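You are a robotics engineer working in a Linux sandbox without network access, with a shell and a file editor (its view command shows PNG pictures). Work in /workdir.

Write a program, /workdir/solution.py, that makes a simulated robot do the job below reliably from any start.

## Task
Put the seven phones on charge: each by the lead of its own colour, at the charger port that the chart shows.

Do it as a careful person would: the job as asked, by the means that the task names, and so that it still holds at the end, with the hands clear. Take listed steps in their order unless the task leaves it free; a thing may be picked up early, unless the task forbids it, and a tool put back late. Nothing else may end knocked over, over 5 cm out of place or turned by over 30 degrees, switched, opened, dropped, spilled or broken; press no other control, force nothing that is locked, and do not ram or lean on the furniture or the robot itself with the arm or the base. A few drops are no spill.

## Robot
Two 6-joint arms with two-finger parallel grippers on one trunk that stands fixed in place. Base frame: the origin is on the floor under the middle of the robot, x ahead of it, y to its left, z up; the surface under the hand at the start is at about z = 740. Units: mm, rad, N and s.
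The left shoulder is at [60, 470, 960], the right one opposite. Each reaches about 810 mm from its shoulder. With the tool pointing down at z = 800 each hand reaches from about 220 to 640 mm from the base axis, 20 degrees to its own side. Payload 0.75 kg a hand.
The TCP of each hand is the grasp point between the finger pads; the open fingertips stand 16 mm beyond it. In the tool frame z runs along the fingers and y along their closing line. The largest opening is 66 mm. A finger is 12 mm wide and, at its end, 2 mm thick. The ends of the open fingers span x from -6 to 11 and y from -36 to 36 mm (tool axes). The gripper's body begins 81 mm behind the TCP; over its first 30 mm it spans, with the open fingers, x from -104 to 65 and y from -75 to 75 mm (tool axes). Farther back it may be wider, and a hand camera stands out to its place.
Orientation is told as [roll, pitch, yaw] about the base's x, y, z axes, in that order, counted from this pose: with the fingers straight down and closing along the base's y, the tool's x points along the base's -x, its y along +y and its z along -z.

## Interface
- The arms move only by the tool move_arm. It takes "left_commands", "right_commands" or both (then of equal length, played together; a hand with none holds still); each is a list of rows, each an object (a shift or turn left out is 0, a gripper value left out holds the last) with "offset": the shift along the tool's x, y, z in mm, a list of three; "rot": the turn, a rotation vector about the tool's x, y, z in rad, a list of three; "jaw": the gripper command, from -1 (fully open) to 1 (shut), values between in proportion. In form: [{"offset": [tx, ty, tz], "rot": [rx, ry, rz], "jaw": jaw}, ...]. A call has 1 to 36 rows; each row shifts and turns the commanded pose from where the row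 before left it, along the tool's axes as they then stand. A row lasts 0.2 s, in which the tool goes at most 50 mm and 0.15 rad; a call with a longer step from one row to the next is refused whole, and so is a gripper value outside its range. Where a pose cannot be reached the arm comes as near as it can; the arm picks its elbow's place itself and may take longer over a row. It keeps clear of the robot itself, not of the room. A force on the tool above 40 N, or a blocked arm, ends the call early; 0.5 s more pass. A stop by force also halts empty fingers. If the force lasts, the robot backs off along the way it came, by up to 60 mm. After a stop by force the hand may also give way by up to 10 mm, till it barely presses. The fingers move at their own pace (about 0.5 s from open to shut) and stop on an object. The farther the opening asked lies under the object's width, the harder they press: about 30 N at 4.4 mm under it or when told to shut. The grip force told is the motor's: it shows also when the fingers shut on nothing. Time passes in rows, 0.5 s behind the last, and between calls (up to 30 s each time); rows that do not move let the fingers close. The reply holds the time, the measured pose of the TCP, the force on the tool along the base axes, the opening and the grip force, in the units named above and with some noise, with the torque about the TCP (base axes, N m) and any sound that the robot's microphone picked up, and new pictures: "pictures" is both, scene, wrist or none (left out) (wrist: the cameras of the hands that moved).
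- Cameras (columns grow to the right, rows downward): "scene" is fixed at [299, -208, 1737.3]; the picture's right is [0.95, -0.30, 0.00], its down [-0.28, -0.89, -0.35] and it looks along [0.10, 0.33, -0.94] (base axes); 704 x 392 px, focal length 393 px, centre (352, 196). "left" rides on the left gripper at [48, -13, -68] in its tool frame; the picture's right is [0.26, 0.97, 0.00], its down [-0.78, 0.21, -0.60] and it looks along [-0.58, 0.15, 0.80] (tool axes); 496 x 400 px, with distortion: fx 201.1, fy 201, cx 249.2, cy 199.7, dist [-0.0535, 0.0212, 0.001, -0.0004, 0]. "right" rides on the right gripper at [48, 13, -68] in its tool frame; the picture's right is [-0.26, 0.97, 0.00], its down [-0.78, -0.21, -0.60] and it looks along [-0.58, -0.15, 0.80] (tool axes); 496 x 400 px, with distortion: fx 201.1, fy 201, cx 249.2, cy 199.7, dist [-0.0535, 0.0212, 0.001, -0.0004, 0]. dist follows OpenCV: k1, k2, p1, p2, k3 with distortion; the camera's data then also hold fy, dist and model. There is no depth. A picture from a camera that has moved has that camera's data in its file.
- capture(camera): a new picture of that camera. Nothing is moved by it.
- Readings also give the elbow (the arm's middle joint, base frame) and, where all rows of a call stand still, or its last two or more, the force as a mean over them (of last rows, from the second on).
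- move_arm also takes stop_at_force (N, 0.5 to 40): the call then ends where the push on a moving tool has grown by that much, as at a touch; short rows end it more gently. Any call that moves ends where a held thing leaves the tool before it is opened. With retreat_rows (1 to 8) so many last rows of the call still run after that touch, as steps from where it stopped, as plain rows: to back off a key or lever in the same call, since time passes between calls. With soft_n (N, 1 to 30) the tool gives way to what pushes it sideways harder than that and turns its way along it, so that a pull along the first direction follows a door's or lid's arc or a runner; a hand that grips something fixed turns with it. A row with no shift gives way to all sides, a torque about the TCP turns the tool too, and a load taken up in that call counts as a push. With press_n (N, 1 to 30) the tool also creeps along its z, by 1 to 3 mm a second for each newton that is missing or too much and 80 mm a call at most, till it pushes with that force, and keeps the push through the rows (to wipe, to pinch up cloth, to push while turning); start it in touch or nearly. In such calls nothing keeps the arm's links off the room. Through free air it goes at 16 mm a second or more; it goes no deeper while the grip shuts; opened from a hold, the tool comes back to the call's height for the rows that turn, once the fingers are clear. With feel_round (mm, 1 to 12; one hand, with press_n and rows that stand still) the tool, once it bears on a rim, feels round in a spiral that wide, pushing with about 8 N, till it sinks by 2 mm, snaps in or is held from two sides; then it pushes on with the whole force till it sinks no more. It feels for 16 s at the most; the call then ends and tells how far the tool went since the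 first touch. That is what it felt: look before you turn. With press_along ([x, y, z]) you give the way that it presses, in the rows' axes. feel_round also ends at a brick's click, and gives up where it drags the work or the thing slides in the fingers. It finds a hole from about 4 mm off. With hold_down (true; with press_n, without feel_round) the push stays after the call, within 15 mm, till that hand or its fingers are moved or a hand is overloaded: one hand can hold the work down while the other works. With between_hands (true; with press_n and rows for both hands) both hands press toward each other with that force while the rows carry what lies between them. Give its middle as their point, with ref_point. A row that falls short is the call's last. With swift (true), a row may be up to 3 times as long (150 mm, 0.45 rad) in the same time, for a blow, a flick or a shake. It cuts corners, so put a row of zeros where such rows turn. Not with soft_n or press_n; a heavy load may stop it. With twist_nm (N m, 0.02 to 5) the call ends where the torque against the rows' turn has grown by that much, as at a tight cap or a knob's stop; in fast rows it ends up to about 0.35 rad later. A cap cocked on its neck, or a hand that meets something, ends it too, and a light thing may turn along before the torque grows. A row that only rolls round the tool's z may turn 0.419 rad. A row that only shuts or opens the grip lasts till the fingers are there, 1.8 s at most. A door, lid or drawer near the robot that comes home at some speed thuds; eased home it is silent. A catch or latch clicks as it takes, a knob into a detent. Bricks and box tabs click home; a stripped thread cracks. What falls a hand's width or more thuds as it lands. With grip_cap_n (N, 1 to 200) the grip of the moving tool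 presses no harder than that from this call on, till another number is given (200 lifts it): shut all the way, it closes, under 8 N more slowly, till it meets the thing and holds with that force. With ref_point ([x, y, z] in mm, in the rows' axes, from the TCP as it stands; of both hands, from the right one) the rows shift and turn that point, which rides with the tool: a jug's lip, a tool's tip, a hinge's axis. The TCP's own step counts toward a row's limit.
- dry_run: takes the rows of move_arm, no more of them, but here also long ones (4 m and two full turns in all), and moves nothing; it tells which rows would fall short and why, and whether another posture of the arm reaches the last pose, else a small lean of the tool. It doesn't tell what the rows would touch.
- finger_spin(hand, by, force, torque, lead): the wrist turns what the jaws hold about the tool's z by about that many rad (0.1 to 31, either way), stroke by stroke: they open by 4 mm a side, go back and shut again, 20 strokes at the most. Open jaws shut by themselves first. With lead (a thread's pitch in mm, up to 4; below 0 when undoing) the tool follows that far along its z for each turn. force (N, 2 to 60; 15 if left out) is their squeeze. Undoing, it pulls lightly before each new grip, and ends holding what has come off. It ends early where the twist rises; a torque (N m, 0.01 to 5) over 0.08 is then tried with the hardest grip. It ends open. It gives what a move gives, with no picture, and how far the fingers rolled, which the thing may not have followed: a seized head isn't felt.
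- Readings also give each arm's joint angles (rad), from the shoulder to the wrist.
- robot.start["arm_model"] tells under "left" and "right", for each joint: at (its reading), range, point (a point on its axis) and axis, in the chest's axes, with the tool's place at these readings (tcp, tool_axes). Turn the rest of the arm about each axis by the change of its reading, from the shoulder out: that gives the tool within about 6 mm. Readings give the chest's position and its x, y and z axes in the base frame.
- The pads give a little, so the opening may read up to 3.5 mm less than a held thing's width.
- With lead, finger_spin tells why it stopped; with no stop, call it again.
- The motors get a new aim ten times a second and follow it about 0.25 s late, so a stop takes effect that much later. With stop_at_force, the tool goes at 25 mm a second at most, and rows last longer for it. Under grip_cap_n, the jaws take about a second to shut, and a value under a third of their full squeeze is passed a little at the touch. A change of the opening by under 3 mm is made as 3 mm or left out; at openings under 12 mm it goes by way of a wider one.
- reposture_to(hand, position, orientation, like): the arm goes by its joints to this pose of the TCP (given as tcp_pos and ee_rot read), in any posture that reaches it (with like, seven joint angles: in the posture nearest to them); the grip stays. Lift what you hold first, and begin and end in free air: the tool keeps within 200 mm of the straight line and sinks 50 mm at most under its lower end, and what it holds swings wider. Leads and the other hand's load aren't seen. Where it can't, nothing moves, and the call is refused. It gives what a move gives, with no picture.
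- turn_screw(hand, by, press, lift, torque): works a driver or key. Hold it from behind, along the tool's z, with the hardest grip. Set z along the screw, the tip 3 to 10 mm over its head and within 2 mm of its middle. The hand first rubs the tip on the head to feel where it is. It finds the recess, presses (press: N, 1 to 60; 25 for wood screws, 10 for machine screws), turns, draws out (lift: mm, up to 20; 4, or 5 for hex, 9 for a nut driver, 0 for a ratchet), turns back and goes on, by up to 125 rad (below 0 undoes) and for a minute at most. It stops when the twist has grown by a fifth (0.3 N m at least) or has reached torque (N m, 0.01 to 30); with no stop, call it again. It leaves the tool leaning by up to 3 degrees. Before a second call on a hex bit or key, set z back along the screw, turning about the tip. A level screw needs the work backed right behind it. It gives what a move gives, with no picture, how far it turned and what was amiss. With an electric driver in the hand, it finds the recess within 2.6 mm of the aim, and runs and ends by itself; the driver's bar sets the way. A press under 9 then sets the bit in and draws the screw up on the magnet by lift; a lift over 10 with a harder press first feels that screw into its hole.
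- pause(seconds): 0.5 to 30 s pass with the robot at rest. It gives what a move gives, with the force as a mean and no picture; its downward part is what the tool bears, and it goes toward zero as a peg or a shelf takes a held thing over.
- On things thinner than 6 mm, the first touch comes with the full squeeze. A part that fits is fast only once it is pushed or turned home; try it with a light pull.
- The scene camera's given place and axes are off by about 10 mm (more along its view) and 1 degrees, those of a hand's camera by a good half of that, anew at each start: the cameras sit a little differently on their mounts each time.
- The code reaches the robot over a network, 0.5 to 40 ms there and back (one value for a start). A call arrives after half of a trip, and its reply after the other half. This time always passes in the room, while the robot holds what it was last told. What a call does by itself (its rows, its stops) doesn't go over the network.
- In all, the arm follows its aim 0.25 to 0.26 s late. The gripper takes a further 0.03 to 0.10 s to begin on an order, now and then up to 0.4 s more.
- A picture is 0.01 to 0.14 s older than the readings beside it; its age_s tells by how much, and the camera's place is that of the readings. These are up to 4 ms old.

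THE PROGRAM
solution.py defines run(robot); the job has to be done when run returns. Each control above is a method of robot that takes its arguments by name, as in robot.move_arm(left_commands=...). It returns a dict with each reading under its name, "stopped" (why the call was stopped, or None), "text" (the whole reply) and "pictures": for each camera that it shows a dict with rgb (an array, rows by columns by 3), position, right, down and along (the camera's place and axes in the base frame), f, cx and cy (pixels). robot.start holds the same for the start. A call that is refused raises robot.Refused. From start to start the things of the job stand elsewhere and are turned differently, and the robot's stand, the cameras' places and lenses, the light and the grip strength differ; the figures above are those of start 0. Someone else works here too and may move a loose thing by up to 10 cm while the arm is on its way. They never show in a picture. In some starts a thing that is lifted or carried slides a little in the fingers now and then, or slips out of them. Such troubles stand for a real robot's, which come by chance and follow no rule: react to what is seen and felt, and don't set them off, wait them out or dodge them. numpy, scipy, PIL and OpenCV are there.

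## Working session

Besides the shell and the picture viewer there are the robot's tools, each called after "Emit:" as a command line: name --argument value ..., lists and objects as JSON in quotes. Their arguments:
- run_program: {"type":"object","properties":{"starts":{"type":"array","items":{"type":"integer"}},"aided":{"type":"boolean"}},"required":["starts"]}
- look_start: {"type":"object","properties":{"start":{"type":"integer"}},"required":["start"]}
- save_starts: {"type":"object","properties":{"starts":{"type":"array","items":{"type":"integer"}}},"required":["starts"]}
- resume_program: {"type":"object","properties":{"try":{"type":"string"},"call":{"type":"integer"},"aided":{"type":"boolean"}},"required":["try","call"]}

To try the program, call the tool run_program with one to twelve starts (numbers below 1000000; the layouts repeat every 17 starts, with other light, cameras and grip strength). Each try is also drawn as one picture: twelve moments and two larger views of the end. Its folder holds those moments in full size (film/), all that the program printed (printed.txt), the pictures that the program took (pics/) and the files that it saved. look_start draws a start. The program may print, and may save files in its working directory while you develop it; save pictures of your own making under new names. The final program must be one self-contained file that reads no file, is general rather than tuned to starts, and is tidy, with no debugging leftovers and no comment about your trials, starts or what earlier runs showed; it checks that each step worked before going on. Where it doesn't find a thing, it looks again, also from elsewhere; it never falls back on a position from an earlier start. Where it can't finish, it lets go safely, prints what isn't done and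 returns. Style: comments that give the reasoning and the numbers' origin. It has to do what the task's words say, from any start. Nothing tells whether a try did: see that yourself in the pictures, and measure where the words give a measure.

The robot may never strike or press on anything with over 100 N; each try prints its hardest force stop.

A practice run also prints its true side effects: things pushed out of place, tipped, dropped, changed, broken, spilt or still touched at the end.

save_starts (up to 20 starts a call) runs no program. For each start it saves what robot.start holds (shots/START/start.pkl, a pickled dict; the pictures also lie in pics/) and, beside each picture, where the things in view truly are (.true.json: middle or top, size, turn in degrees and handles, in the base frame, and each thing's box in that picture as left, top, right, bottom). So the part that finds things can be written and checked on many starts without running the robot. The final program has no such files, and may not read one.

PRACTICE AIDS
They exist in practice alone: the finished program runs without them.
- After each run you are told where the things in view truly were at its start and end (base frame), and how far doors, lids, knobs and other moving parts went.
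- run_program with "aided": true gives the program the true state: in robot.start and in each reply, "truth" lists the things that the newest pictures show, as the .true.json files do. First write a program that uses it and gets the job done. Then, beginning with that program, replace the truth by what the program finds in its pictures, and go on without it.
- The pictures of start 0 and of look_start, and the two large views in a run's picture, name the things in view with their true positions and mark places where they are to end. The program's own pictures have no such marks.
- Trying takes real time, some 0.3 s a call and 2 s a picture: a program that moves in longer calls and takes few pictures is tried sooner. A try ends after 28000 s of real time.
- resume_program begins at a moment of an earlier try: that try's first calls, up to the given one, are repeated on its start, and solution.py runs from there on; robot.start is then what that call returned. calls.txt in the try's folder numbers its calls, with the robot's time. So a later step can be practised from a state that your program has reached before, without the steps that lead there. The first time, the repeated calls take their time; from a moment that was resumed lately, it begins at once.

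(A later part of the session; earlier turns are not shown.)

```bash
cd /workdir && cat src/d_arm.py src/e_hold.py | cut -c1-170 | head -300
```

```text
# ---------------------------------------------------------------- the arms

DOWN = np.diag([-1.0, 1.0, -1.0])  # the tool's axes with the fingers straight down
PALM = np.array([[x, y, -81.0] for x in (-104, 65) for y in (-75, 75)])  # where the gripper's body begins
JOINTS = [0, 1, 3, 4, 5, 6]  # the third of the seven readings belongs to no joint


def aim(point, lean, heading=0.0):
    """A hand pose whose fingers lean forward from straight down and face along `heading`."""
    return Pose(turn(heading * Z) @ turn(-lean * Y) @ DOWN, point)


class Chain:
    """One arm's kinematics, from the robot's own model."""

    def __init__(self, start, side):
        model = start["arm_model"][side]
        chest = np.array(start["chest position"])
        self.at = np.array(model["at"])[JOINTS]
        self.limits = np.array(model["range"])[JOINTS]
        self.points = np.array(model["point"])[JOINTS] + chest
        self.axes = unit(np.array(model["axis"])[JOINTS])
        self.tool = Pose(Rotation.from_matrix(np.array(model["tool_axes"]).T).as_matrix(), model["tcp"] + chest)

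    def forward(self, q):
        """Tool pose and its Jacobian."""
        link, points, axes = Pose(), [], []
        for point, axis, R in zip(self.points, self.axes, turn(self.axes * (q - self.at)[:, None])):
            points.append(link(point))
            axes.append(link.R @ axis)
            link = link @ Pose(R, point - R @ point)
        tool = link @ self.tool
        return tool, np.vstack([np.cross(axes, tool.p - np.array(points)).T, np.array(axes).T])

    def solve(self, pose, q):
        """Joint angles near q that give this pose, or None."""
        q = np.array(q, float)
        for _ in range(40):
            tool, J = self.forward(q)
            step = np.linalg.lstsq(J, pose.minus(tool), rcond=None)[0]
            if abs(step).max() < 1e-6:
                return q
            q += step * min(1, 0.4 / abs(step).max())
        return None

    def posture(self, pose):
        """The one set of joint angles for this pose with the elbow up and the wrist bent its usual way."""
        away = pose.p - self.points[0]
        turned = self.axes[0, 2] * np.arctan2(away[1], away[0])
        q = self.solve(pose, [turned, 0.6, 1.6, -0.5, 0.8, turned + 0.5])
        if q is not None and np.sin(q[4]) < 0:
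            q = self.solve(pose, q * [1, 1, 1, 1, -1, 1] + [0, 0, 0, np.pi, 0, np.pi])
        if q is None:
            return None
        q = (q + np.pi) % (2 * np.pi) - np.pi
        return q if ((q > self.limits[:, 0] + 0.02) & (q < self.limits[:, 1] - 0.02)).all() else None


class Arm:
    """Moves one hand in the station's frame and learns, from every picture, where it truly is.

    A Kalman filter holds the station's place in the base frame (x, y, z, yaw), the six joints'
    zero errors, what is left of the camera mount's error, and a small local error (gear play)
    that fades as the hand moves on.
    """
    STATIC = np.r_[100, 100, 4, 0.2, np.array([1.2, 0.6, 0.6, 3.5, 2, 3.5]) * DEG, [0.7] * 3, [0.3 * DEG] * 3]
    LOCAL = np.r_[[0.5] * 3, [0.15 * DEG] * 3]
    STIFFNESS = 1e3 * np.array([76, 220, 232, 58, 120, 20])  # N mm per rad, from torque and lag in a push

    def __init__(self, robot, side):
        self.robot, self.side = robot, side
        self.sign = 1 if side == "left" else -1
        self.chain = Chain(robot.start, side)
        self.mount = nominal_mount(side)
        self.state = np.r_[500.0, 100.0, TABLE_Z, np.zeros(19)]  # a rough middle of the table
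        self.doubt = np.diag(np.r_[self.STATIC, self.LOCAL] ** 2)
        self.q = self.wood = None
        self.strongest = 0.0  # the hardest grip so far
        self.snaps = self.pops = 0  # plugs heard to latch and to come out while this arm moved
        self.read(robot.start)
        self.command = self.told

    def read(self, reply):
        def own(name):
            return np.array(reply[f"{self.side}_{name}"], float)
        self.told = Pose(Rotation.from_euler("xyz", own("ee_rot")).as_matrix() @ DOWN, own("tcp_pos"))
        # Joint readings come in steps of 0.1 degree, 1 mm at the hand; the pose reads ten times finer.
        coarse = own("joint angles")[JOINTS]
        tool, J = self.chain.forward(coarse)
        weighted = J.T @ spread([0.05] * 3, [0.03 * DEG] * 3)
        q = coarse + np.linalg.solve(weighted @ J + spread([0.1 * DEG] * 6), weighted @ self.told.minus(tool))
        if self.q is not None:
            keep = np.r_[np.ones(16), np.full(6, np.exp(-abs(q - self.q).sum() / 0.3))]
            self.state *= keep
            self.doubt = self.doubt * np.outer(keep, keep) + np.diag(np.r_[np.zeros(16), self.LOCAL ** 2] * (1 - keep ** 2))
        self.q, self.reply = q, reply
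        self.opening, self.force = float(own("opening")), own("force")
        # A pinched cord may read as no opening at all, but empty fingers reach only 3/4 of their force.
        self.strongest = max(self.strongest, own("grasp_force"))
        self.holding = self.opening > 0.5 or own("grasp_force") > 0.86 * self.strongest
        self.snaps += (reply.get("heard") or "").count("snap")
        self.pops += (reply.get("heard") or "").count("pop")

    @staticmethod
    def station_in_base(state):
        return Pose(turn(state[3] * Z), state[:3])

    def in_base(self, vector):
        return turn(self.state[3] * Z) @ vector

    def camera_at(self, q, state):
        tool = self.chain.forward(q + state[4:10])[0]
        return (self.station_in_base(state).inv() @ tool @ self.mount.moved(state[10:16])).moved(state[16:])

    @property
    def camera(self):
        return self.camera_at(self.q, self.state)

    @property
    def hand(self):
        return self.camera @ self.mount.inv()

    def joints_for(self, hand):
        """The readings at which the fingers would truly have this pose, or None."""
        camera = (hand @ self.mount).moved(-self.state[16:])
        q = self.chain.posture(self.station_in_base(self.state) @ camera @ self.mount.moved(self.state[10:16]).inv())
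        return None if q is None else q - self.state[4:10]

    # ---- seeing

    def picture(self):
        picture = Picture(self.reply["pictures"][self.side])
        picture.fingers = finger_mask(picture, self.mount, self.opening)
        self.wood = wood_in(picture) if self.wood is None else self.wood
        picture.balanced = picture.rgb if self.wood is None else (picture.rgb * WOOD / self.wood).astype(np.float32)
        return picture

    def camera_slopes(self):
        camera = self.camera
        return slopes(lambda step: self.camera_at(self.q, self.state + step).minus(camera), len(self.state))

    def learn(self, fit):
        """Takes in a measured camera pose."""
        before = self.state
        noise = np.linalg.inv(fit.information + spread([1e3] * 3, [10] * 3))
        for _ in range(3):
            H = self.camera_slopes()
            gain = self.doubt @ H.T @ np.linalg.inv(H @ self.doubt @ H.T + noise)
            self.state = before + gain @ (fit.pose.minus(self.camera) + H @ (self.state - before))
        self.doubt = self.doubt - gain @ H @ self.doubt

    def locate(self, picture, afresh=False, covered=0):
        """Matches the station to the picture and learns from it. Returns the fit, or None."""
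        hidden = cv2.dilate(picture.fingers | covered, np.ones((7, 7)))

        def usable(camera, edges, uv):
            return ~behind_charger(camera.p, edges.points) & (sample(hidden, uv) == 0)

        H = self.camera_slopes()
        doubt = H @ self.doubt @ H.T
        if afresh:
            guesses = search_station(picture, self.told @ self.mount, hidden)
            prior = spread([20] * 3, [3 * DEG] * 3)
        else:
            draws = np.random.default_rng(0).multivariate_normal(np.zeros(6), doubt, 12)
            guesses = [self.camera] + [self.camera.moved(1.5 * draw) for draw in draws]
            prior = np.linalg.inv(9 * doubt)
        fits, views = [], [(picture, picture.value, STATION, usable)]
        for guess in guesses:
            fits.append(fit_edges(views, guess, prior, (5, 4, 3, 2, 2, 1.5, 1.5), glare=True))
            if fits[-1].share > 0.8 and not afresh:
                break
        # A right match seats over 80 % of the edges that leads do not cover, a wrong one under half.
        fit = max(fits, key=lambda f: len(f.seated), default=None)
        if fit is None or fit.share < 0.55 or len(fit.seated) < 25:
            return None
        self.learn(fit)
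        return fit

    # ---- moving

    def rows_to(self, pose, pace=35.0, count=1):
        """Rows that take the command straight to this base-frame pose at `pace` mm a row."""
        start, change, rows = self.command, pose.minus(self.command), []
        count = max(count, int(np.ceil(max(np.linalg.norm(change[:3]) / pace, np.linalg.norm(change[3:]) / 0.12))))
        for k in range(1, count + 1):
            # The robot keeps only tenths of a millimetre of a row, so the rest is carried on.
            step = self.command.inv() @ start.moved(change * k / count)
            offset, rot = step.p.round(1), turn_vector(step.R).round(3)
            rows.append({"offset": offset.tolist(), "rot": rot.tolist()})
            self.command = self.command @ Pose(turn(rot), offset)
        return rows

    def play(self, rows, look, **options):
        for first in range(0, len(rows), 36):
            if look and first + 36 >= len(rows):
                options["pictures"] = "wrist"
            try:
                self.read(self.robot.move_arm(**{f"{self.side}_commands": rows[first:first + 36]}, **options))
                stop = self.reply["stopped"]
            except self.robot.Refused as refusal:
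                stop = refusal
            if stop:
                self.command = self.told
                raise Trouble(stop)

    def finish(self, rows, opening=None, look=False, **options):
        """Plays the rows, with the fingers going to `opening` on the way, and comes to rest."""
        # A picture is older than its readings, so the arm must stand still before it is taken.
        rows = rows + [{}, {}]
        if opening is not None:
            rows[0]["jaw"] = 1 - opening / 33
        self.play(rows, look, **options)

    def needs(self, hand):
        q = self.joints_for(hand)
        if q is None:
            raise Trouble(f"the {self.side} hand cannot reach {hand.p.round()}")
        return q

    def go(self, hand, pace=20.0, **more):
        """Straight to this hand pose."""
        q = self.needs(hand)
        if abs(q - self.q)[3] > 1.2:  # so near its dead point the wrist cannot keep up with a straight line
            return self.swing(q, **more)
        self.finish(self.rows_to(self.chain.forward(q)[0], pace), **more)
        self.check_arrival()

    def check_arrival(self):
        # Near its own body the robot stops short without saying so, and takes further rows from there.
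        # Sag and friction alone make up to 20 mm and 0.05 rad.
        short = self.command.minus(self.told)
        if np.linalg.norm(short[:3]) > 35 or np.linalg.norm(short[3:]) > 0.2:
            # A hand that is held back by a cord, on the other hand, still has its aim.
            if np.linalg.norm(self.force) < 20:
                self.command = self.told
            raise Trouble(f"the {self.side} hand stopped short")

    def swing(self, q, pace=32.0, **more):
        """To these joint angles by the joints, which never folds the wrist through its dead point."""
        start = self.chain.solve(self.command, self.q)
        start = self.q if start is None else start
        goal = self.chain.forward(q)[0].p
        count = int(max(abs(q - start).max() / 0.12, np.linalg.norm(goal - self.command.p) / pace)) + 1
        floor, rows = min(goal[2], self.command.p[2]), []
        for k in range(1, count + 1):
            # The joints' way is an arc, which must not sag toward the table.
            pose = self.chain.forward(start + (q - start) * k / count)[0]
            rows += self.rows_to(pose.shifted(max(floor - pose.p[2], 0) * Z), 45.0)
        self.finish(rows, **more)
        self.check_arrival()

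    def travel(self, hand, **more):
        self.swing(self.needs(hand), **more)

    def nudge(self, shift, pace=10.0, **more):
        """Shifts the command, and so keeps what earlier nudges did against the joints' friction."""
        self.finish(self.rows_to(self.command.shifted(self.in_base(shift)), pace, 2), **more)

    def descend(self, hand):
        """From just above this pose: down in short steps, each correcting the last. Returns whether it got there."""
        for height, gain in ((11, 0.8), (7.5, 0.6), (4, 0.5), (0.7, 0.4)):
            self.nudge((hand.p + height * Z - self.hand.p) * [gain, gain, 1])
            note('  down', height, self.hand.minus(hand) * SC, self.force)  #dev
        return self.hand.p[2] < hand.p[2] + 3.5  # a cord's thickness would be 4

    def rise(self):
        """Up to where the fingertips pass 25 mm over the phones."""
        if self.hand.p[2] < 100:
            self.nudge((105 - self.hand.p[2]) * Z, pace=20)

    def grip(self, opening, look=False):
        self.finish([{}], opening, look)

    def ease(self, hand):
        """Degrees to spare at this pose before the wrist's dead point, a joint's stop or a straight elbow."""
        q = self.joints_for(hand)
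        if q is None:
            return -np.inf
        # The robot's stand stops a low hand where its camera comes to x = 200 or its body to x = 150.
        tool = self.chain.forward(q)[0]
        if tool.p[2] < TABLE_Z + 85 and min(tool(self.mount.p)[0] - 200, tool(PALM)[:, 0].min() - 150) < 15:
            return -np.inf
        stops = np.minimum(q - self.chain.limits[:, 0], self.chain.limits[:, 1] - q).min()
        return min(q[4] - 8 * DEG, 2 * (stops - 2 * DEG), (q[2] - 30 * DEG) / 2, (130 * DEG - abs(q[3])) / 3) / DEG

    def give(self, point, force):
        """How far the command must lie beyond the hand (base frame) to push with `force` at its `point`."""
        tool, J = self.chain.forward(self.q)
        force = self.in_base(force)
        return J @ (J.T @ np.r_[force, np.cross(tool.R @ point, force)] / self.STIFFNESS)


class Trouble(Exception):
    """A step did not work out."""


# ---------------------------------------------------------------- one plug in one hand
```

```bash
cd /workdir && cat src/e_hold.py; cat src/g_run.py
```

```text
# ---------------------------------------------------------------- one plug in one hand

FINGERTIP = np.array([[-0.4, 0, 16], [9.3, 0, 16]])  # its front and rear corner, tool frame
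CARRY_Z = 78.0  # just clear of the phones: the higher a plug goes, the more it tugs at other leads
ROAM_Z = 85.0  # for empty fingertips: over the phones and the cords that hang from them
GAP = 5.5  # from finger to plug before the grip: twice the hand's error, yet little room for a cord

End = namedtuple("End", "colour plug")
# The fingers lean forward by `lean` and meet the lead `back` mm behind the plug's shoulder;
# they lean sideways with a rolled plug by as much as `roll`.
Grip = namedtuple("Grip", "arm lean back roll", defaults=[0.0])


def hand_at(plug, pose, grip):
    """The hand that grips a plug in this pose, with the fingertips as low as its underside."""
    hand, roll = aim([0, 0, 0], grip.lean), np.clip(pose.roll, -grip.roll, grip.roll)
    tips, spot = hand(FINGERTIP), pose(-grip.back * X)
    # Heights from one picture are up to 3 mm off, so a plug that seems so near a top lies on it.
    top = CHARGER_TOP if spot[0] > 0 and spot[2] - plug.height / 2 > CHARGER_TOP - 5 else 0
    room = (spot[2] - top - (plug.width / 2 + 2) * abs(np.sin(roll))) / np.cos(roll)
    hand = hand.shifted(-np.r_[tips.mean(0)[:2], tips[:, 2].min() + min(plug.height / 2 + 3, room)])
    return Pose(turn(pose.heading * Z) @ turn(roll * X), spot) @ hand


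def hand_points(opening):
    """Points on the outside of the fingers, the camera and the gripper's body (tool frame)."""
    up = np.arange(0, 84, 4.0)[:, None]
    finger = np.vstack([[x, opening / 2 + 2.1, 16] + up * [slope, 0.44, -1]
                        for x, slope in ((-0.4, -0.37), (4.5, -0.08), (9.3, 0.2))])
    return np.vstack([finger, finger * [1, -1, 1], np.mgrid[35:66:10, -36:37:12, -56:-55].reshape(3, -1).T,
                      np.mgrid[-104:66:13, -75:76:15, -81:-80].reshape(3, -1).T])


def hand_over(plug, place, grip):
    """The hand that lets a plug go at this place; rolled, it comes near the table with its body too."""
    hand = hand_at(plug, place, grip)
    return hand.shifted((2 + 4 * abs(place.roll) - hand(hand_points(plug.width + 2 * GAP))[:, 2].min()) * Z)


def clearance(points, columns):
    """How far the points stay from upright columns, each given as its x range, y range and top."""
    x, y, z = points.T[..., None]
    near, far, right, left, top = np.transpose(columns)
    return np.max([near - x, x - far, right - y, y - left, z - top], 0).min()


class Hold:
    """A plug between the fingers; `inside` is its pose in the hand's frame."""

    def __init__(self, end, grip, pose):
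        self.end, self.grip, self.inside = end, grip, grip.arm.hand.inv() @ pose
        self.arm, self.plug = grip.arm, end.plug
        self.snaps = np.inf  # how many had been heard when this plug came to its mouth
        self.square()

    def square(self):
        """The fingers centre and square a plug, and leave the rest of its pose as it was."""
        square = aim([0, 0, 0], self.grip.lean).inv()
        self.inside = square.moved(self.inside.minus(square) * [1, 0, 1, 0, 1, 0])

    @property
    def home(self):
        """A plug snaps audibly as it latches; neither its depth nor the force tells that as surely."""
        return self.arm.snaps > self.snaps

    @property
    def lie(self):
        """How the plug lies between the fingers, by their opening; None if that fits no side of it."""
        # The pads give by about half a millimetre. Corner to corner a plug is 1.5 mm wider than flat;
        # a cord caught beside it adds more than two, and the other kind of plug differs by four.
        width = self.arm.opening + 0.6
        if -1.3 < width - self.plug.width < 2:
            return "flat" if width < self.plug.width + 0.7 else "on edge"
        return "on its side" if abs(width + 0.5 - self.plug.height) < 1 else None

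    @property
    def askew(self):
        return self.plug is not BARE and self.lie in ("on edge", "on its side")

    @property
    def tip(self):
        return (self.arm.hand @ self.inside)(self.plug.tongue * X)

    def hand_for(self, tip):
        """The hand pose that holds the plug level and straight with its tip at this point."""
        return Pose(p=tip - self.plug.tongue * X) @ self.inside.inv()

    def check(self):
        if self.lie not in ("flat", "on edge"):
            raise Trouble(f"the fingers are {self.arm.opening} mm apart, which is not the plug's width")

    def lift(self, columns, height=CARRY_Z):
        """Draws the plug back from whatever is over it, and raises it."""
        pose, half = self.arm.hand @ self.inside, self.plug.width / 2
        body = pose(np.mgrid[-self.plug.length:self.plug.tongue:8j, -half:half:3j, 0:1].reshape(3, -1).T)
        back = next((b for b in range(0, 60, 5) if clearance(body - b * X, columns) > 3), 60)
        if back:
            self.arm.nudge(-back * X + Z)
        self.arm.nudge(max(height - pose.p[2], 0) * Z, pace=15)

    def lay_down(self, place, height):
        hand = hand_over(self.plug, place, self.grip)
        self.arm.travel(hand.shifted(height * Z))
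        self.arm.go(hand.shifted(8 * Z))
        self.arm.nudge((hand.p[2] - self.arm.hand.p[2]) * Z)

    def measure(self):
        """Finds the plug between the fingers, and the hand before the station, in the last picture."""
        arm = self.arm
        self.check()
        picture = arm.picture()
        near = finger_mask(picture, arm.mount, arm.opening, [np.sign(arm.mount.p[1])])
        # The fingers leave it free only to slide and pivot in their own plane, unless a twisted cord
        # had rolled it and they have caught it corner to corner, which is 25 degrees off flat.
        rolls, play = ((-25, 0, 25), 7) if self.askew else ((0,), 1)
        if not self.askew:
            self.square()  # a push may have set it flat
        prior = spread(3, 0.3, 3, play * DEG, 5 * DEG, play * DEG)
        fit = fit_plug(picture, arm.mount, *self.end, self.inside, prior, hidden=near)
        if fit.share < (0.95 if self.askew else 0.75):
            slips = [self.inside @ Pose(turn(np.array([roll, pitch, 0]) * DEG), (shift - self.grip.back) * X)
                     @ Pose(p=self.grip.back * X) for roll in rolls for pitch in (-15, 0, 15) for shift in (-4, 4)]
            # Seen end on, a plug's outline fits almost anywhere, so a large pivot has to fit clearly better.
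            fit = max([fit] + [fit_plug(picture, arm.mount, *self.end, slip, prior, 8, near) for slip in slips],
                      key=lambda f: f.share - overspill(picture, arm.mount, *self.end, f.pose)
                      - 0.3 * abs((self.inside.inv() @ f.pose).minus(Pose())[4]))
        note('  measure', fit.share, len(fit.seated), (self.inside.inv() @ fit.pose).minus(Pose()) * SC, arm.opening)  #dev
        snap(picture, arm.mount, self.plug, fit.pose)  #dev
        if fit.share < 0.6:
            raise Trouble("the plug cannot be made out between the fingers")
        self.inside = fit.pose
        if self.inside.inv()(FINGERTIP)[:, 0].max() > -2:
            raise Trouble("the fingers are too far forward for the plug to go home")
        c = arm.hand  #dev
        fit = arm.locate(picture, covered=picture.cover([(arm.mount.inv() @ self.inside)(body_corners(self.plug, 1))]))
        note('  locate', fit and (fit.share, len(fit.seated), arm.hand.minus(c) * SC))  #dev

    def line_up(self, mouth):
        """Brings the tip up to the mouth, until it touches or is 3 mm in."""
        arm = self.arm
        arm.go(self.hand_for(mouth - 19 * X), pace=10, look=True)
        self.measure()
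        # While all joints keep turning one way their friction stays the same, so small
        # corrections are followed; once one reverses, the hand sticks for millimetres.
        for gap in (14, 10, 7, 5, 3.5, 2.5):
            arm.nudge((mouth - gap * X - self.tip) * [1, 0.6, 0.6])
            note('  gap', gap, self.tip - mouth, arm.force)  #dev
        # The force reading is mostly friction, so the touch shows as the hand falling behind.
        lag = 0.0
        while lag < 2.0 and self.tip[0] < mouth[0] + 3:
            before = self.tip[0]
            arm.nudge(X + (mouth - self.tip) * [0, 0.6, 0.6])
            lag = max(0.0, lag + 1 - (self.tip[0] - before))
            note('  feel', lag, self.tip - mouth, arm.force)  #dev

    def push(self, mouth, jab):
        """Pushes straight in, ever harder, until the plug latches or is seen to miss; then relaxes."""
        arm, touch, free, tongue = self.arm, self.tip, self.arm.command, self.plug.tongue
        force, aside, missed, bottomed = 0.0, np.zeros(3), False, False
        while force < 38 and not (bottomed or missed):
            # The latch takes a millimetre early, where the plug can still swing; one more step ends that.
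            bottomed, near_stop = self.home, np.linalg.norm(arm.force) > 33
            if bottomed and near_stop:
                break
            # Friction can bring the reading to the robot's 40 N stop before the push is enough.
            # That stop acts a quarter second late, so one larger step still takes effect.
            force += jab if near_stop else 4 if bottomed else 2
            # Pivoting between the pads, the plug would buckle sideways unless the hand is held to its line.
            aside = 0.8 * aside + 0.6 * (touch - self.tip) * [0, 1, 1]
            pushing = free.shifted(arm.in_base(aside + (self.tip - touch) * X))
            try:
                arm.finish(arm.rows_to(pushing.moved(arm.give(self.inside(tongue * X), force * X)), 20, 1))
            except Trouble:
                missed = True
            note('  push', force, self.tip - mouth, arm.force, self.home, missed)  #dev
            depth = self.tip[0] - mouth[0]
            missed |= abs(self.tip - touch)[1:].max() > 3 or depth > tongue + 4.5 or force >= 18 and depth < 0.5
        arm.finish(arm.rows_to(free.shifted(arm.in_base((self.tip - touch - 2) * X)), 10))
        note('  relaxed', self.tip - mouth, arm.force, self.home)  #dev

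    def pull(self):
        """Pulls straight back, ever harder, until the plug is out of its mouth."""
        arm, start, free, pops = self.arm, self.tip, self.arm.command, self.arm.pops
        for force in range(4, 41, 3):
            # The arm gives way round its shoulder, so a straight line slackens the pull; a plain
            # shift of 0.7 mm for each newton stands in for a third of it and makes up for that.
            pulling = free.shifted(arm.in_base((self.tip - start - 0.7 * force) * X))
            try:
                arm.finish(arm.rows_to(pulling.moved(arm.give(self.inside.p, -0.65 * force * X)), 20, 1))
            except Trouble:
                break
            note('  pull', force, self.tip - start, arm.force, arm.pops > pops)  #dev
            if arm.pops > pops or start[0] - self.tip[0] > self.plug.tongue:
                break
        out = arm.pops > pops or start[0] - self.tip[0] > self.plug.tongue
        arm.finish(arm.rows_to(free.shifted(arm.in_base(-30 * out * X)), 10))
        if not out:
            self.snaps = -1  # what holds against such a pull is latched
            raise Trouble("the plug does not come out")

    def insert(self, mouth, detour):
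        """detour: how far aside to come down, because a cord hangs over the mouth."""
        arm = self.arm
        # Coming down close to the station keeps the cords of other leads behind the plug.
        arm.travel(self.hand_for((mouth - 38 * X + detour * Y) * [1, 1, 0] + CARRY_Z * Z))
        if detour:
            arm.go(self.hand_for(mouth - 30 * X + detour * Y + 5 * Z))
        # From any higher, a narrow plug would show against its phone's rim, which has the same colour.
        above = 0 if self.plug is NARROW else 5 if detour else 12
        arm.go(self.hand_for(mouth - 33 * X + above * Z), look=True)
        self.snaps = arm.snaps
        # The mouth's chamfer catches about a millimetre, so that is the step of the search.
        for k, aside in enumerate((0 * Z, Z, -Z, 2 * Z, 1.2 * Y, -1.2 * Y, -2 * Z)):
            self.measure()
            self.line_up(mouth + aside)
            self.push(mouth + aside, min(8 + 4 * k, 16))
            if self.home:
                return
            note('  MISSED')  #dev
            arm.nudge((mouth[0] - 33 - self.tip[0]) * X, look=True)
        raise Trouble("the plug does not go in")


def run(robot):
    robot = Spy(robot)  #dev
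    job = Job(robot)
    if RESUME: load_job(job, RESUME)  #dev
    if RESUME or job.attempt(job.prepare) or job.attempt(job.prepare):  #dev
    #final if job.attempt(job.prepare) or job.attempt(job.prepare):
        job.attempt(job.work) or job.attempt(job.work)
    dump(robot.start)  #dev
    for arm in job.arms:
        try:
            job.park(arm)
        except Trouble as trouble:
            print(f"While parking, {trouble}.")
    left = [f"the {plug.name} {colour} plug" for colour in COLOURS for plug in (WIDE, NARROW)
            if End(colour, plug) not in job.seated]
    print("Not plugged in: " + ", ".join(left) + "." if left else "All seven phones are on charge.")
```

```bash
cd /workdir && sed -n 1,480p src/f_job.py
```

```text
# ---------------------------------------------------------------- the job

# With more lean than 40 degrees the hand's camera would come within 15 mm of the table.
LEANS = np.arange(-10, 41, 5) * DEG
ROLLS = np.array([48, 40, 30, 20, 0]) * DEG  # any more, and the gripper's body would meet the table
BACKS = (15, 12, 18, 21)  # where to grip a plug's body, in mm behind the shoulder
# Seen from 230 mm above, these spots cover all the table in front of the station.
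SURVEY = [np.array([x, y, 0.0]) for x, y in ((-50, 330), (-180, 330), (-180, 110), (-50, 110),
                                             (-50, -110), (-180, -110), (-180, -330), (-50, -330))]
REAR = [np.array([-245.0, y, 0]) for y in (380, 220, 0, -220)]  # and these its very edge
TABLE = np.moveaxis(np.mgrid[-300:80:2, -500:500:2, 3:4][..., 0], 0, -1).astype(float)  # cells of the map
# How to lay down a lead that hangs from the hand, as (way still to go, height) in parts of its length:
# first its lower end touches down, then the cord is drawn out from there.
LAYING = ((0.65, 1), (0.62, 0.83), (0.38, 0.5), (0.1, 0.2), (0, 0.02))
PATIENCE = 7500  # seconds; five times what the job takes if all goes well
MIDDLE = 46  # steps of 5 mm from a plug's shoulder to the middle of the cord
COMPASS = np.stack([np.cos(np.arange(24) * 15 * DEG), np.sin(np.arange(24) * 15 * DEG), np.zeros(24)], -1)


def cells(points):
    return (points[..., 1::-1] - TABLE[0, 0, 1::-1]) / 2


def ends_of(colour):
    return [End(colour, WIDE), End(colour, NARROW)]


def middle_of(end, pose):
    return pose(-end.plug.length / 2 * X)


def cord_spot(way, k):
    """A pose for gripping a cord at this step of its way; like a plug's, it faces the station more than not."""
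    along = way[k + 2] - way[k - 2]
    return Pose(turn(np.arctan(along[1] / (along[0] or 1e-9)) * Z), way[k])


def cord_from(picture, camera, end, pose):
    return trace_cord(picture, camera, end.colour, pose(-(end.plug.length + SLEEVE) * X),
                      pose.heading + np.arange(160, 201, 10) * DEG)


def under(cover, pose, behind, ahead, near, far):
    """What a map holds, at every millimetre, in two strips on either side of a plug's axis."""
    strip = np.mgrid[behind:ahead, near:far, 0:1].reshape(3, -1).T
    return sample(cover, cells(pose.level(np.r_[strip, strip * [1, -1, 1]])))


class Job:
    def __init__(self, robot):
        self.arms = [Arm(robot, "left"), Arm(robot, "right")]
        self.parked = set()
        self.hold = None
        self.chart, self.phones = [], []  # votes
        self.mouths = {}  # end: the mouth that it belongs in
        self.seen = {}  # end: its pose when it was last seen
        self.doubted = []  # (end, place) where a closer look did not bear a sighting out
        self.seated = set()  # ends heard to latch
        self.redone = Counter()  # end: how often it was judged to have left its latch
        self.unlatched = set()  # ends that came out, but may still stick in their mouths
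        self.pressed = set()  # ends that got a second push
        self.mishaps = 0  # since a plug last went home, up to three
        self.drags = Counter()  # end: how often it was dragged since it was last lifted
        self.lost = set()  # ends that cannot be seen, or not be taken where they lie
        self.current = None  # the lead whose turn it is
        self.beneath = set()  # (lower, upper) for leads that cross
        self.pinned = set()  # loose ends whose cord runs under another lead
        self.untidy = set()  # leads that have to be laid down afresh
        self.turned_about = set()  # leads whose ends are tried in the other order
        # A map of each lead: 1 where it lies, 0 where it does not, 0.1 where nothing was seen.
        self.leads = {colour: np.full(TABLE.shape[:2], 0.1, np.float32) for colour in COLOURS}
        self.chance = np.random.default_rng(0)

    # ---- taking turns

    def park(self, arm):
        if arm not in self.parked:
            arm.swing(arm.chain.posture(aim([300, 450 * arm.sign, 1000], 0)))
            self.parked.add(arm)

    def use(self, arm):
        """Both hands work over the same strip of table, so the idle one waits beside its shoulder."""
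        self.park(self.arms[arm.side == "left"])
        self.parked.discard(arm)
        return arm

    # ---- getting to know the hands and the station

    def find_mount(self, arm):
        """The black fingers show best against bare table, wide open and half shut."""
        x, y = (400, 400) if arm.side == "left" else (370, -150)
        for dx, dy, dz in ((0, 0, 0), (-30, -60, 20), (0, 50, 40), (-50, 0, 60)):
            arm.swing(arm.chain.posture(aim([x + dx, y + dy, 850 + dz], -20 * DEG)), opening=66, look=True)
            shots = [(arm.picture(), arm.opening)]
            arm.grip(34, look=True)
            mount = fit_mount(arm.side, shots + [(arm.picture(), arm.opening)])
            note('mount', arm.side, mount and mount.minus(nominal_mount(arm.side)) * SC)  #dev
            if mount:
                arm.mount = mount
                return
        raise Trouble(f"the {arm.side} camera does not make out its fingers")

    def find_station(self, arm):
        y = 150 if arm.side == "left" else 0
        for x, dy, z, lean in ((420, 0, 910, 42), (400, 50, 890, 35), (400, -30, 930, 30), (370, 90, 900, 42)):
            arm.swing(arm.chain.posture(aim([x, y + dy * arm.sign, z], lean * DEG)), opening=66, look=True)
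            picture = arm.picture()
            if arm.locate(picture, afresh=True):
                return self.read_labels(arm, picture)
            note('NO LOCK', arm.side)  #dev
        raise Trouble(f"the {arm.side} camera does not find the charger")

    def read_labels(self, arm, picture):
        self.chart += chart_votes(picture, arm.camera)
        self.phones += phone_votes(picture, arm.camera)

    def look_at_station(self, arm, hand):
        if arm.ease(hand) > 0:
            self.use(arm).travel(hand, opening=66, look=True)
            picture = arm.picture()
            c = arm.hand  #dev
            if fit := arm.locate(picture):
                self.read_labels(arm, picture)
            note('  cal', fit and (fit.share, len(fit.seated), arm.hand.minus(c) * SC))  #dev

    def calibrate(self, arm):
        """The joints read degrees wrong; views of the station from several postures tell by how much."""
        self.find_mount(self.use(arm))
        self.find_station(arm)
        y = 75 if arm.side == "left" else -130
        for x, dy, z, lean, heading in ((-60, 0, 140, 35, 0), (-30, 50, 115, 20, 0), (-80, 80, 100, 15, -20),
                                        (-80, -40, 90, 35, 15), (-70, 0, 70, 35, 0)):
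            self.look_at_station(arm, aim([x, y + dy * arm.sign, z], lean * DEG, heading * arm.sign * DEG))
        arm.rise()
        note(arm.state * np.r_[1, 1, 1, [57.3] * 7, SC, SC])  #dev

    def read_chart(self):
        """Gives each plug its mouth, looking again from further places while anything is in doubt."""
        for looks, y in enumerate((0, 120, -120, 220, -220, 60, -60, 170, -170)):
            # Where a fair search leaves one colour unread, it has the number that is left over.
            ports, slots = settle(self.chart, range(1, 8), looks > 4), settle(self.phones, range(7), looks > 4)
            note('chart', ports, slots, len(self.chart), len(self.phones))  #dev
            if ports and slots:
                for colour in COLOURS:
                    self.mouths[End(colour, WIDE)] = port_place(ports[colour])
                    self.mouths[End(colour, NARROW)] = socket_place(slots[colour])
                return
            self.look_at_station(self.arms[y < -50], aim([-50, y, 140], 25 * DEG))
        raise Trouble("the chart or the phones' colours cannot be read")

    # ---- finding plugs

    def overlook(self, spot, height):
        """A picture from above this spot, by the hand that gets there with least ado."""
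        def view(arm, slant):
            # With the fingers 8 degrees back from the line of sight, they hide nothing near the spot.
            hand = aim([0, 0, 0], (slant - 8) * DEG)
            hand = hand.shifted(spot + height * (turn(-slant * DEG * Y) @ Z) - hand(arm.mount.p))
            hand = hand.shifted(max(ROAM_Z - hand(FINGERTIP)[:, 2].min(), 0) * Z)
            return min(arm.ease(hand), 8) - 3 * (arm in self.parked) - slant / 8, arm, hand

        _, arm, hand = max((view(arm, slant) for arm in self.arms for slant in (0, 10, 20, 30, 40)), key=lambda v: v[0])
        self.use(arm).travel(hand, opening=66, look=True)
        picture = arm.picture()
        arm.locate(picture)
        uv, shown = table_view(picture, arm.camera, TABLE, steep=0.6)
        for colour, cover in self.leads.items():
            cover[shown] = sample(lead_likeness(picture, colour), uv[shown]) > 0
        return arm, picture

    def sightings(self, arm, picture, colour, around, **lying):
        """Loose plugs of this colour."""
        plugged = [arm.camera.inv()(body_corners(end.plug, 3.0) + self.mouths[end])
                   for end in self.seated if end.colour == colour]
        kinds = [plug for plug in (WIDE, NARROW) if End(colour, plug) not in self.seated]
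        return spot_plugs(picture, arm.camera, colour, kinds, around, picture.cover(plugged), **lying)

    def survey(self):
        """Maps the leads and finds the loose plugs."""
        best = {}
        for spot in SURVEY:
            arm, picture = self.overlook(spot, 230)
            mosaic(arm, picture, spot is SURVEY[0], spot is SURVEY[-1])  #dev
            for colour in filter(self.loose, COLOURS):
                for one in self.sightings(arm, picture, colour, spot):
                    end = End(colour, one.plug)
                    if one.score > best.get(end, 0):
                        best[end], self.seen[end] = one.score, one.pose
        for end in sorted(self.mouths.keys() - self.seen.keys() - self.lost):
            self.attempt(self.find, end)
        self.beneath, self.pinned = set(), set()
        for colour in COLOURS:
            if len(self.loose(colour)) == 2 and self.lying(colour) and self.touched_by(colour):
                self.trace_lead(colour)
        note('beneath', *self.beneath, 'pinned', *[e.colour + e.plug.name[0] for e in self.pinned])  #dev
        for end in best: note('  seen', end.colour, end.plug.name, best[end], self.seen[end].p, self.seen[end].heading / DEG)  #dev

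    def lying(self, colour):
        """The ends of this lead that are known to lie on the table."""
        return [end for end in self.loose(colour) if end in self.seen and end not in self.lost | self.unlatched]

    def touched_by(self, colour):
        """The other leads that meet this one on the map."""
        near = cv2.dilate(self.leads[colour], np.ones((5, 5))) > 0.5
        # Far from a lead's plugs, what shows of its colour is a blend of others.
        return [other for other in COLOURS if other != colour and (near & (self.leads[other] > 0.5)).any()
                and abs(np.subtract.outer(self.course(colour)[:2], self.course(other)[:2])).min() < 200]

    def trace_lead(self, colour):
        """The lead's way from each loose plug on to beyond its middle; notes what lies on it."""
        poses, ways = {end: self.seen[end] for end in self.lying(colour)}, []
        spot = np.mean([pose(-160 * X) for pose in poses.values()], 0)
        arm, picture = self.overlook(np.clip(spot, [-235, -400, 0], [-100, 400, 0]), 220)
        for end, pose in poses.items():
            body = pose(-np.arange(2, end.plug.length + SLEEVE - 3, 5)[:, None] * X)
            ways.append(np.r_[body, cord_from(picture, arm.camera, end, pose)][:MIDDLE + 8])
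            for other in self.touched_by(colour):
                # A cord is 4 mm thick; a single millimetre of another colour may be a blend.
                if len(covered := crossings(picture, arm.camera, colour, ways[-1], other)) > 1:
                    self.beneath.add((colour, other))
                    if end.plug.length + SLEEVE < covered[-1] and covered[0] < 5 * MIDDLE:
                        self.pinned.add(end)
                    note('  covered', colour, end.plug.name, other, covered[0], covered[-1])  #dev
        traced(picture, arm.camera, np.vstack(ways))  #dev
        return ways

    def stray_cord(self, colour):
        """The longest piece that shows of a cord, for when no plug leads to it."""
        # Other things of its colour are wider than a plug, or small; the cord is the largest thin patch.
        shown = (self.leads[colour] > 0.5).astype(np.uint8)
        shown &= 1 - cv2.dilate(cv2.erode(shown, np.ones((12, 12))), np.ones((27, 27)))
        _, patches, boxes, _ = cv2.connectedComponentsWithStats(cv2.dilate(shown, np.ones((7, 7))))
        spans = 2 * np.hypot(boxes[1:, 2], boxes[1:, 3])
        if spans.max(initial=0) < 80:
            raise Trouble(f"the {colour} cord is not to be seen")
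        lying = TABLE[(patches == 1 + np.argmax(spans)) & (shown > 0)]
        arm, picture = self.overlook(np.r_[self.chance.uniform(-230, -170), np.median(lying[:, 1]), 0], 240)
        way = max((trace_cord(picture, arm.camera, colour, start, np.arange(0, 360, 10) * DEG)
                   for start in self.chance.choice(lying, 4)), key=len)
        way = trace_cord(picture, arm.camera, colour, way[-1], np.arange(0, 360, 10) * DEG)
        traced(picture, arm.camera, way)  #dev
        return way

    def sitting(self, end):
        """How far the plug stands out of its mouth, and its pose if that can be made out."""
        mouth, prior, found, out = self.mouths[end], spread(3, 1, 0.7, 2 * DEG, 3 * DEG, 4 * DEG), [], np.inf
        # Home, just out, swung aside, or hanging by its tip. From above a droop hardly shows, so
        # that guess has to fit much better than the others.
        guesses = [(0, Pose(p=mouth - 0.5 * X)), (0.07, Pose(p=mouth - 5 * X)),
                   (0.25, Pose(turn(-20 * DEG * Y), mouth - 5 * X))]
        guesses += [(0.15, Pose(turn(side * 20 * DEG * Z), mouth - 3 * X - side * Y)) for side in (-1, 1)]
        for aside in (0, 35, -35):
            arm, picture = self.overlook((mouth - 20 * X + aside * Y) * [1, 1, 0], mouth[2] + 120)
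            fits = [fit_plug(picture, arm.camera, *end, guess, prior) for _, guess in guesses]
            fit = fits[np.argmax([one.share - handicap for one, (handicap, _) in zip(fits, guesses)])]
            snap(picture, arm.camera, end.plug, fit.pose)  #dev
            note('  sitting', end.colour, end.plug.name, fit.share, fit.pose.minus(Pose(p=mouth)) * SC, tru(arm.reply, f'{end.plug.name} {end.colour} plug'))  #dev
            if fit.share > 0.6 and shows(picture, arm.camera, *end, fit.pose):
                found.append((mouth[0] - fit.pose.p[0], fit.pose))
                # That a plug is out takes a second view, since pulling at a latched one does harm.
                if found[0][0] < 3.2 or len(found) > 1:
                    break
            if fits[0].share > 0.35 and shows(picture, arm.camera, *end, Pose(p=mouth)):
                out = 2.5  # under cords; halfway between latched and not
        return min(found, key=lambda finding: finding[0], default=(out, None))

    def unseat(self, end):
        note('UNSEAT', end.colour, end.plug.name)  #dev
        self.seated.remove(end)
        self.unlatched.add(end)
        self.redone[end] += 1

    def audit(self):
        """Finds out which plugs it was that were heard to pop out."""
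        missing = max(len(self.seated) - sum(arm.snaps - arm.pops for arm in self.arms), 0)
        hand = min(self.arms, key=lambda arm: arm in self.parked).hand.p
        outs = {}
        # Latched, a body stands 0.6 mm off the face, else at least 4 mm; a slanting view may add 2 mm.
        for end in sorted(self.seated, key=lambda end: (end.colour != self.current, abs(self.mouths[end] - hand)[1])):
            if sum(out > 3.2 for out in outs.values()) < missing:
                outs[end] = self.sitting(end)[0] - 0.7 * self.redone[end]
        for end in sorted(outs, key=outs.get, reverse=True)[:missing]:
            self.unseat(end)

    def review(self):
        """A last look at every mouth: a plug that is levered out by its cord makes no sound."""
        for end in sorted(self.seated, key=lambda end: self.mouths[end][1]):
            out, pose = self.sitting(end)
            # The play in a socket is good for 7 degrees; a plug that is turned farther gets one fresh start.
            if out > 3.9 or pose and abs(pose.heading) > 11 * DEG and not self.redone[end]:
                self.unseat(end)
            # Phones' mouths are seen more slantingly than ports, and so a millimetre less exactly.
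            elif pose and out > (1.8 if end.plug is WIDE else 2.8) and end not in self.pressed:
                note('PRESS', end.colour, end.plug.name)  #dev
                self.pressed.add(end)
                self.attempt(self.press_home, end)
                self.audit()
                return self.review()

    def find(self, end):
        """Looks where the plug last was, then before its lead's port, then all over the table."""
        port = self.mouths[End(end.colour, WIDE)]
        last = middle_of(end, self.seen.get(end, Pose(p=port - 70 * X))) * [1, 1, 0]
        spots = [(last, 170), ((port - 70 * X) * [1, 1, 0], 200)]
        spots += [(spot, 230) for spot in sorted(SURVEY + REAR, key=lambda spot: np.linalg.norm(spot - last))]
        best, found = -np.inf, None
        for spot, height in spots:
            # No two looks are quite alike, so that one unlucky sheen or overlap does not come back.
            arm, picture = self.overlook(spot + np.r_[self.chance.uniform(-15, 15, 2), 0], height)
            view = arm, picture, end.colour, spot
            sightings = self.sightings(*view) or self.sightings(*view, level=CHARGER_TOP)
            sure = [one for one in sightings if one.score > 0.72]
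            if all(one.plug is not end.plug for one in sure):
                # It may stand on its side; from above, the two kinds then look alike.
                for one in self.sightings(*view, roll=90 * DEG):
                    if all(np.linalg.norm(one.middle - other.middle) > 14 for other in sure):
                        sightings.append(Sighting(one.score - 0.08, end.plug, one.pose))
            for one in sightings:
                doubts = sum(who == end and np.linalg.norm(place - one.middle) < 15 for who, place in self.doubted)
                score = one.score - 0.15 * doubts - 0.3 * (one.plug is not end.plug)
                note('  find', spot, one.plug.name, one.score, score, one.pose.p, one.pose.heading / DEG)  #dev
                snap(picture, arm.camera, one.plug, one.pose)  #dev
                if score > best:
                    best, found = score, one.pose
            if best > 0.72:
                break
        if found is None:
            self.lost.add(end)
            raise Trouble("the plug is not to be seen")
        self.lost.discard(end)
        self.seen[end] = found
        # Only a view from straight above tells which cords lie over the plug and which beside it.
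        if np.linalg.norm((middle_of(end, found) - spot)[:2]) > 35:
            self.overlook(middle_of(end, found) * [1, 1, 0], 170)
        return found

    def follow_cord(self, end, pose):
        """The first 150 mm of the cord's way from this plug on."""
        arm, picture = self.overlook(np.maximum(pose(-110 * X) * [1, 1, 0], [-190, -400, 0]), 200)
        way = cord_from(picture, arm.camera, end, pose)[:30]
        traced(picture, arm.camera, way)  #dev
        self.overlook(middle_of(end, pose) * [1, 1, 0], 170)
        return way

    # ---- choosing how to take them

    @property
    def columns(self):
        """What stands firm: charger, rack, and the seated plugs with their sleeves."""
        columns = [(0, CHARGER_DEPTH, -CHARGER_HALF, CHARGER_HALF, CHARGER_TOP),
                   (RACK_X, 220, -RACK_HALF, RACK_HALF, PHONE_TOP)]
        for end in self.seated:
            (x, y, z), plug = self.mouths[end], end.plug
            columns.append((x - plug.length - SLEEVE, x, y - plug.width / 2, y + plug.width / 2, z + plug.height / 2))
        return columns

    def foreign(self, end, pose=None, way=()):
        """A map of all but this plug and its cord's way: 1 for leads that are plugged in, 0.5 for the others."""
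        own = np.zeros(TABLE.shape[:2], np.uint8)
        if len(way):
            cv2.polylines(own, [cells(way).round().astype(np.int32)], False, 1, 5)
        if pose:
            x, y, _ = np.moveaxis(pose.level.inv()(TABLE), -1, 0)
            behind = -x - end.plug.length
            # Colour bleeds by 3 mm, and behind its sleeve the cord may already curve.
            half = np.where(behind < 4, end.plug.width / 2 + 3.5, 4.5 + 0.3 * np.maximum(behind - SLEEVE, 0))
            own |= (x < end.plug.tongue + 3) & (behind < (SLEEVE + 2 if len(way) else 35)) & (abs(y) < half)
        maps = {**self.leads, end.colour: self.leads[end.colour] * (1 - own)}
        if (wide := End(end.colour, WIDE)) in self.seated:
            # Right over a plug of its own colour, the cord from the port does not show.
            maps[end.colour][(abs(TABLE[..., 1] - self.mouths[wide][1]) < 2.1) & (TABLE[..., 0] > -56)] = 1
        return np.max([cover * (1 if len(self.loose(colour)) < 2 else 0.5) for colour, cover in maps.items()], 0)

    def hemmed(self, end, pose):
        """Whether lifting the plug would take along a cord that lies on it or comes between the fingers."""
        foreign, plug = self.foreign(end, pose), end.plug
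        between = (under(foreign, pose, -38, 0, 0.5, plug.width / 2 + GAP + 1) > 0.6).sum()
        on_top = (under(foreign, pose, 2 - plug.length, -2, 0.5, plug.width / 2 - 2) > 0.3).sum()
        note('  hemmed', between, on_top)  #dev
        return max(between, on_top) > 16  # square mm: a piece of cord as long as it is thick

    def grips(self, plug, pose, foreign, rolled=False):
        """(ease, drawback, grip) for each way to take a plug or a spot of cord without striking anything firm."""
        points, columns = np.r_[hand_points(plug.width + 2 * GAP), hand_points(plug.width - 4)], self.columns
        # Only upright fingers reach a cord on the table with their whole edge.
        backs, liked, span = ((0,), 0, 18) if plug is BARE else (BACKS, 30, 7)
        # Fingers that are 25 degrees off a plug's roll turn it onto its side.
        rolls = ROLLS[abs(pose.roll) - ROLLS < 20 * DEG] if rolled else [0]
        for back in backs:
            # A cord in the strips where the fingers come down would be pinched too.
            crowded = under(foreign, pose, -back - span, span - back, plug.width / 2 + 2, plug.width / 2 + GAP + 4).mean()
            for arm, lean, roll in product(self.arms, LEANS, rolls):
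                grip = Grip(arm, lean, back, roll)
                hand = hand_at(plug, pose, grip)
                free = clearance(hand(points) + 3 * Z, columns) > 2 and hand(PALM)[:, 2].min() > 3
                if free and (ease := arm.ease(hand)) > 0 and (not roll or arm.ease(hand.shifted(ROAM_Z * Z)) > 0):
                    drawback = 9 * span * crowded + abs(back - backs[0]) / 4 + abs(lean / DEG - liked) / 10
                    drawback += rolled * (max(abs(pose.roll) - roll, 0) / DEG / 6) ** 2
                    # What has gone wrong is not tried again in just the same way.
                    yield ease, drawback + self.chance.uniform(0, 0.3 + 1.5 * self.mishaps), grip

    def ease_at_mouth(self, end, grip):
        """Under 15 degrees of lean the fingers' front edges would meet the charger before the plug is home."""
        mouth = Pose(p=self.mouths[end])
        return grip.arm.ease(hand_at(end.plug, mouth, grip)) if grip.lean > 14 * DEG else -np.inf

    def direct_grip(self, end, pose, rolled=False):
        """The best grip that takes the plug all the way into its mouth, or None."""
        options = [(min(ease, self.ease_at_mouth(end, grip), 14), drawback, grip)
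                   for ease, drawback, grip in self.grips(end.plug, pose, self.foreign(end, pose), rolled)]
        best = max((option for option in options if option[0] > 0), key=lambda o: o[0] - o[1], default=None)
        note('  grip', best and (best[0], best[1], best[2].arm.side, best[2].lean / DEG, best[2].back, best[2].roll / DEG))  #dev
        return best and best[2]

    def free_place(self, end, grip, near, turned=np.eye(3)):
        """A bare place, not far off, where this grip can lay the plug and one grip can take it home."""
        onward = [other for other in (Grip(arm, lean, 15) for lean in LEANS[::-1] for arm in self.arms)
                  if self.ease_at_mouth(end, other) > 0]
        # Any farther back, most of the cord would hang over the table's edge.
        places = np.mgrid[-180:-49:10, -320:321:10, 0:1].reshape(3, -1).T + end.plug.height / 2 * Z
        middles = places - end.plug.length / 2 * X
        crowded = sample(cv2.blur(self.foreign(end, self.seen.get(end)), (23, 29)), cells(middles - 5 * X))
        way = np.linalg.norm((places - near)[:, :2], axis=1)
        snared = self.snared(end, middles)
        costs = 25 * crowded + 4 * snared + way / 90 + 10 * (way < 30)
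        for other in set(self.loose(end.colour)) & self.seen.keys() - {end}:
            # Laid across its own lead's other leg, a plug twists the cord and is rolled over by it.
            apart = (places[:, 1] - self.seen[other].p[1]) * np.sign(near[1] - self.seen[other].p[1])
            costs += 3 * np.clip((30 - apart) / 20, 0, 1)
        for other in self.seated.intersection(ends_of(end.colour)):
            costs += 30 * (np.linalg.norm(places - self.mouths[other], axis=1) > 0.75 * CORD)
        least, best, points = np.inf, None, hand_points(end.plug.width + 2 * GAP)
        for cost, place in sorted(zip(costs, places), key=lambda option: option[0]):
            if cost >= least:
                break
            laid = Pose(turned, place)
            hand = hand_over(end.plug, laid, grip)
            if (clearance(hand(points), self.columns) > 2 and grip.arm.ease(hand) > 2
                    and grip.arm.ease(hand.shifted(CARRY_Z * Z)) > 0):
                # Once it is let go, the cord's spring may swing the plug by as much as 45 degrees.
                for swing in (-45, 45, -20, 20, 0):
                    swung = Pose(turn(swing * DEG * Z), place)
                    if cost < least and not any(g.arm.ease(hand_at(end.plug, swung, g)) > 3 for g in onward):
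                        cost += 2 if end.colour == self.current else 0.3
                if cost < least:
                    least, best = cost, laid
        note('  place', best and best.p, least, costs.min())  #dev
        return best

    # ---- handling them

    def take_aim(self, end, pose, grip, height):
        """Looks at the plug from this height over the grip; returns its pose."""
        arm = grip.arm
        arm.go(hand_at(end.plug, pose, grip).shifted(height * Z), look=True)
        picture = arm.picture()
        arm.locate(picture)
        if height > 30:
            fit = fit_lying(picture, arm.camera, *end, pose)
        else:
            fit = fit_plug(picture, arm.camera, *end, pose, spread(4, 4, 2, 5 * DEG, 5 * DEG, 6 * DEG), 5)
        note('  aim', fit.share, len(fit.seated), fit.pose.minus(pose) * SC, fit.pose.p, 'roll', fit.pose.roll / DEG)  #dev
        snap(picture, arm.camera, end.plug, fit.pose)  #dev
        if not shows(picture, arm.camera, *end, fit.pose) or np.linalg.norm(fit.pose.p - pose.p) > 15:
            self.doubted.append((end, middle_of(end, pose)))
            raise Trouble("the plug is not where it was seen")
        if fit.share < 0.45:
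            return pose
        self.seen[end] = fit.pose.level
        return fit.pose

    def approach(self, end, pose, grip):
        self.use(grip.arm).travel(hand_at(end.plug, pose, grip).shifted(ROAM_Z * Z), opening=end.plug.width + 2 * GAP)
        return self.take_aim(end, pose, grip, 50)

    def pick(self, end, pose, grip):
        """Grips a plug that the hand has approached."""
        plug, arm = end.plug, grip.arm
```

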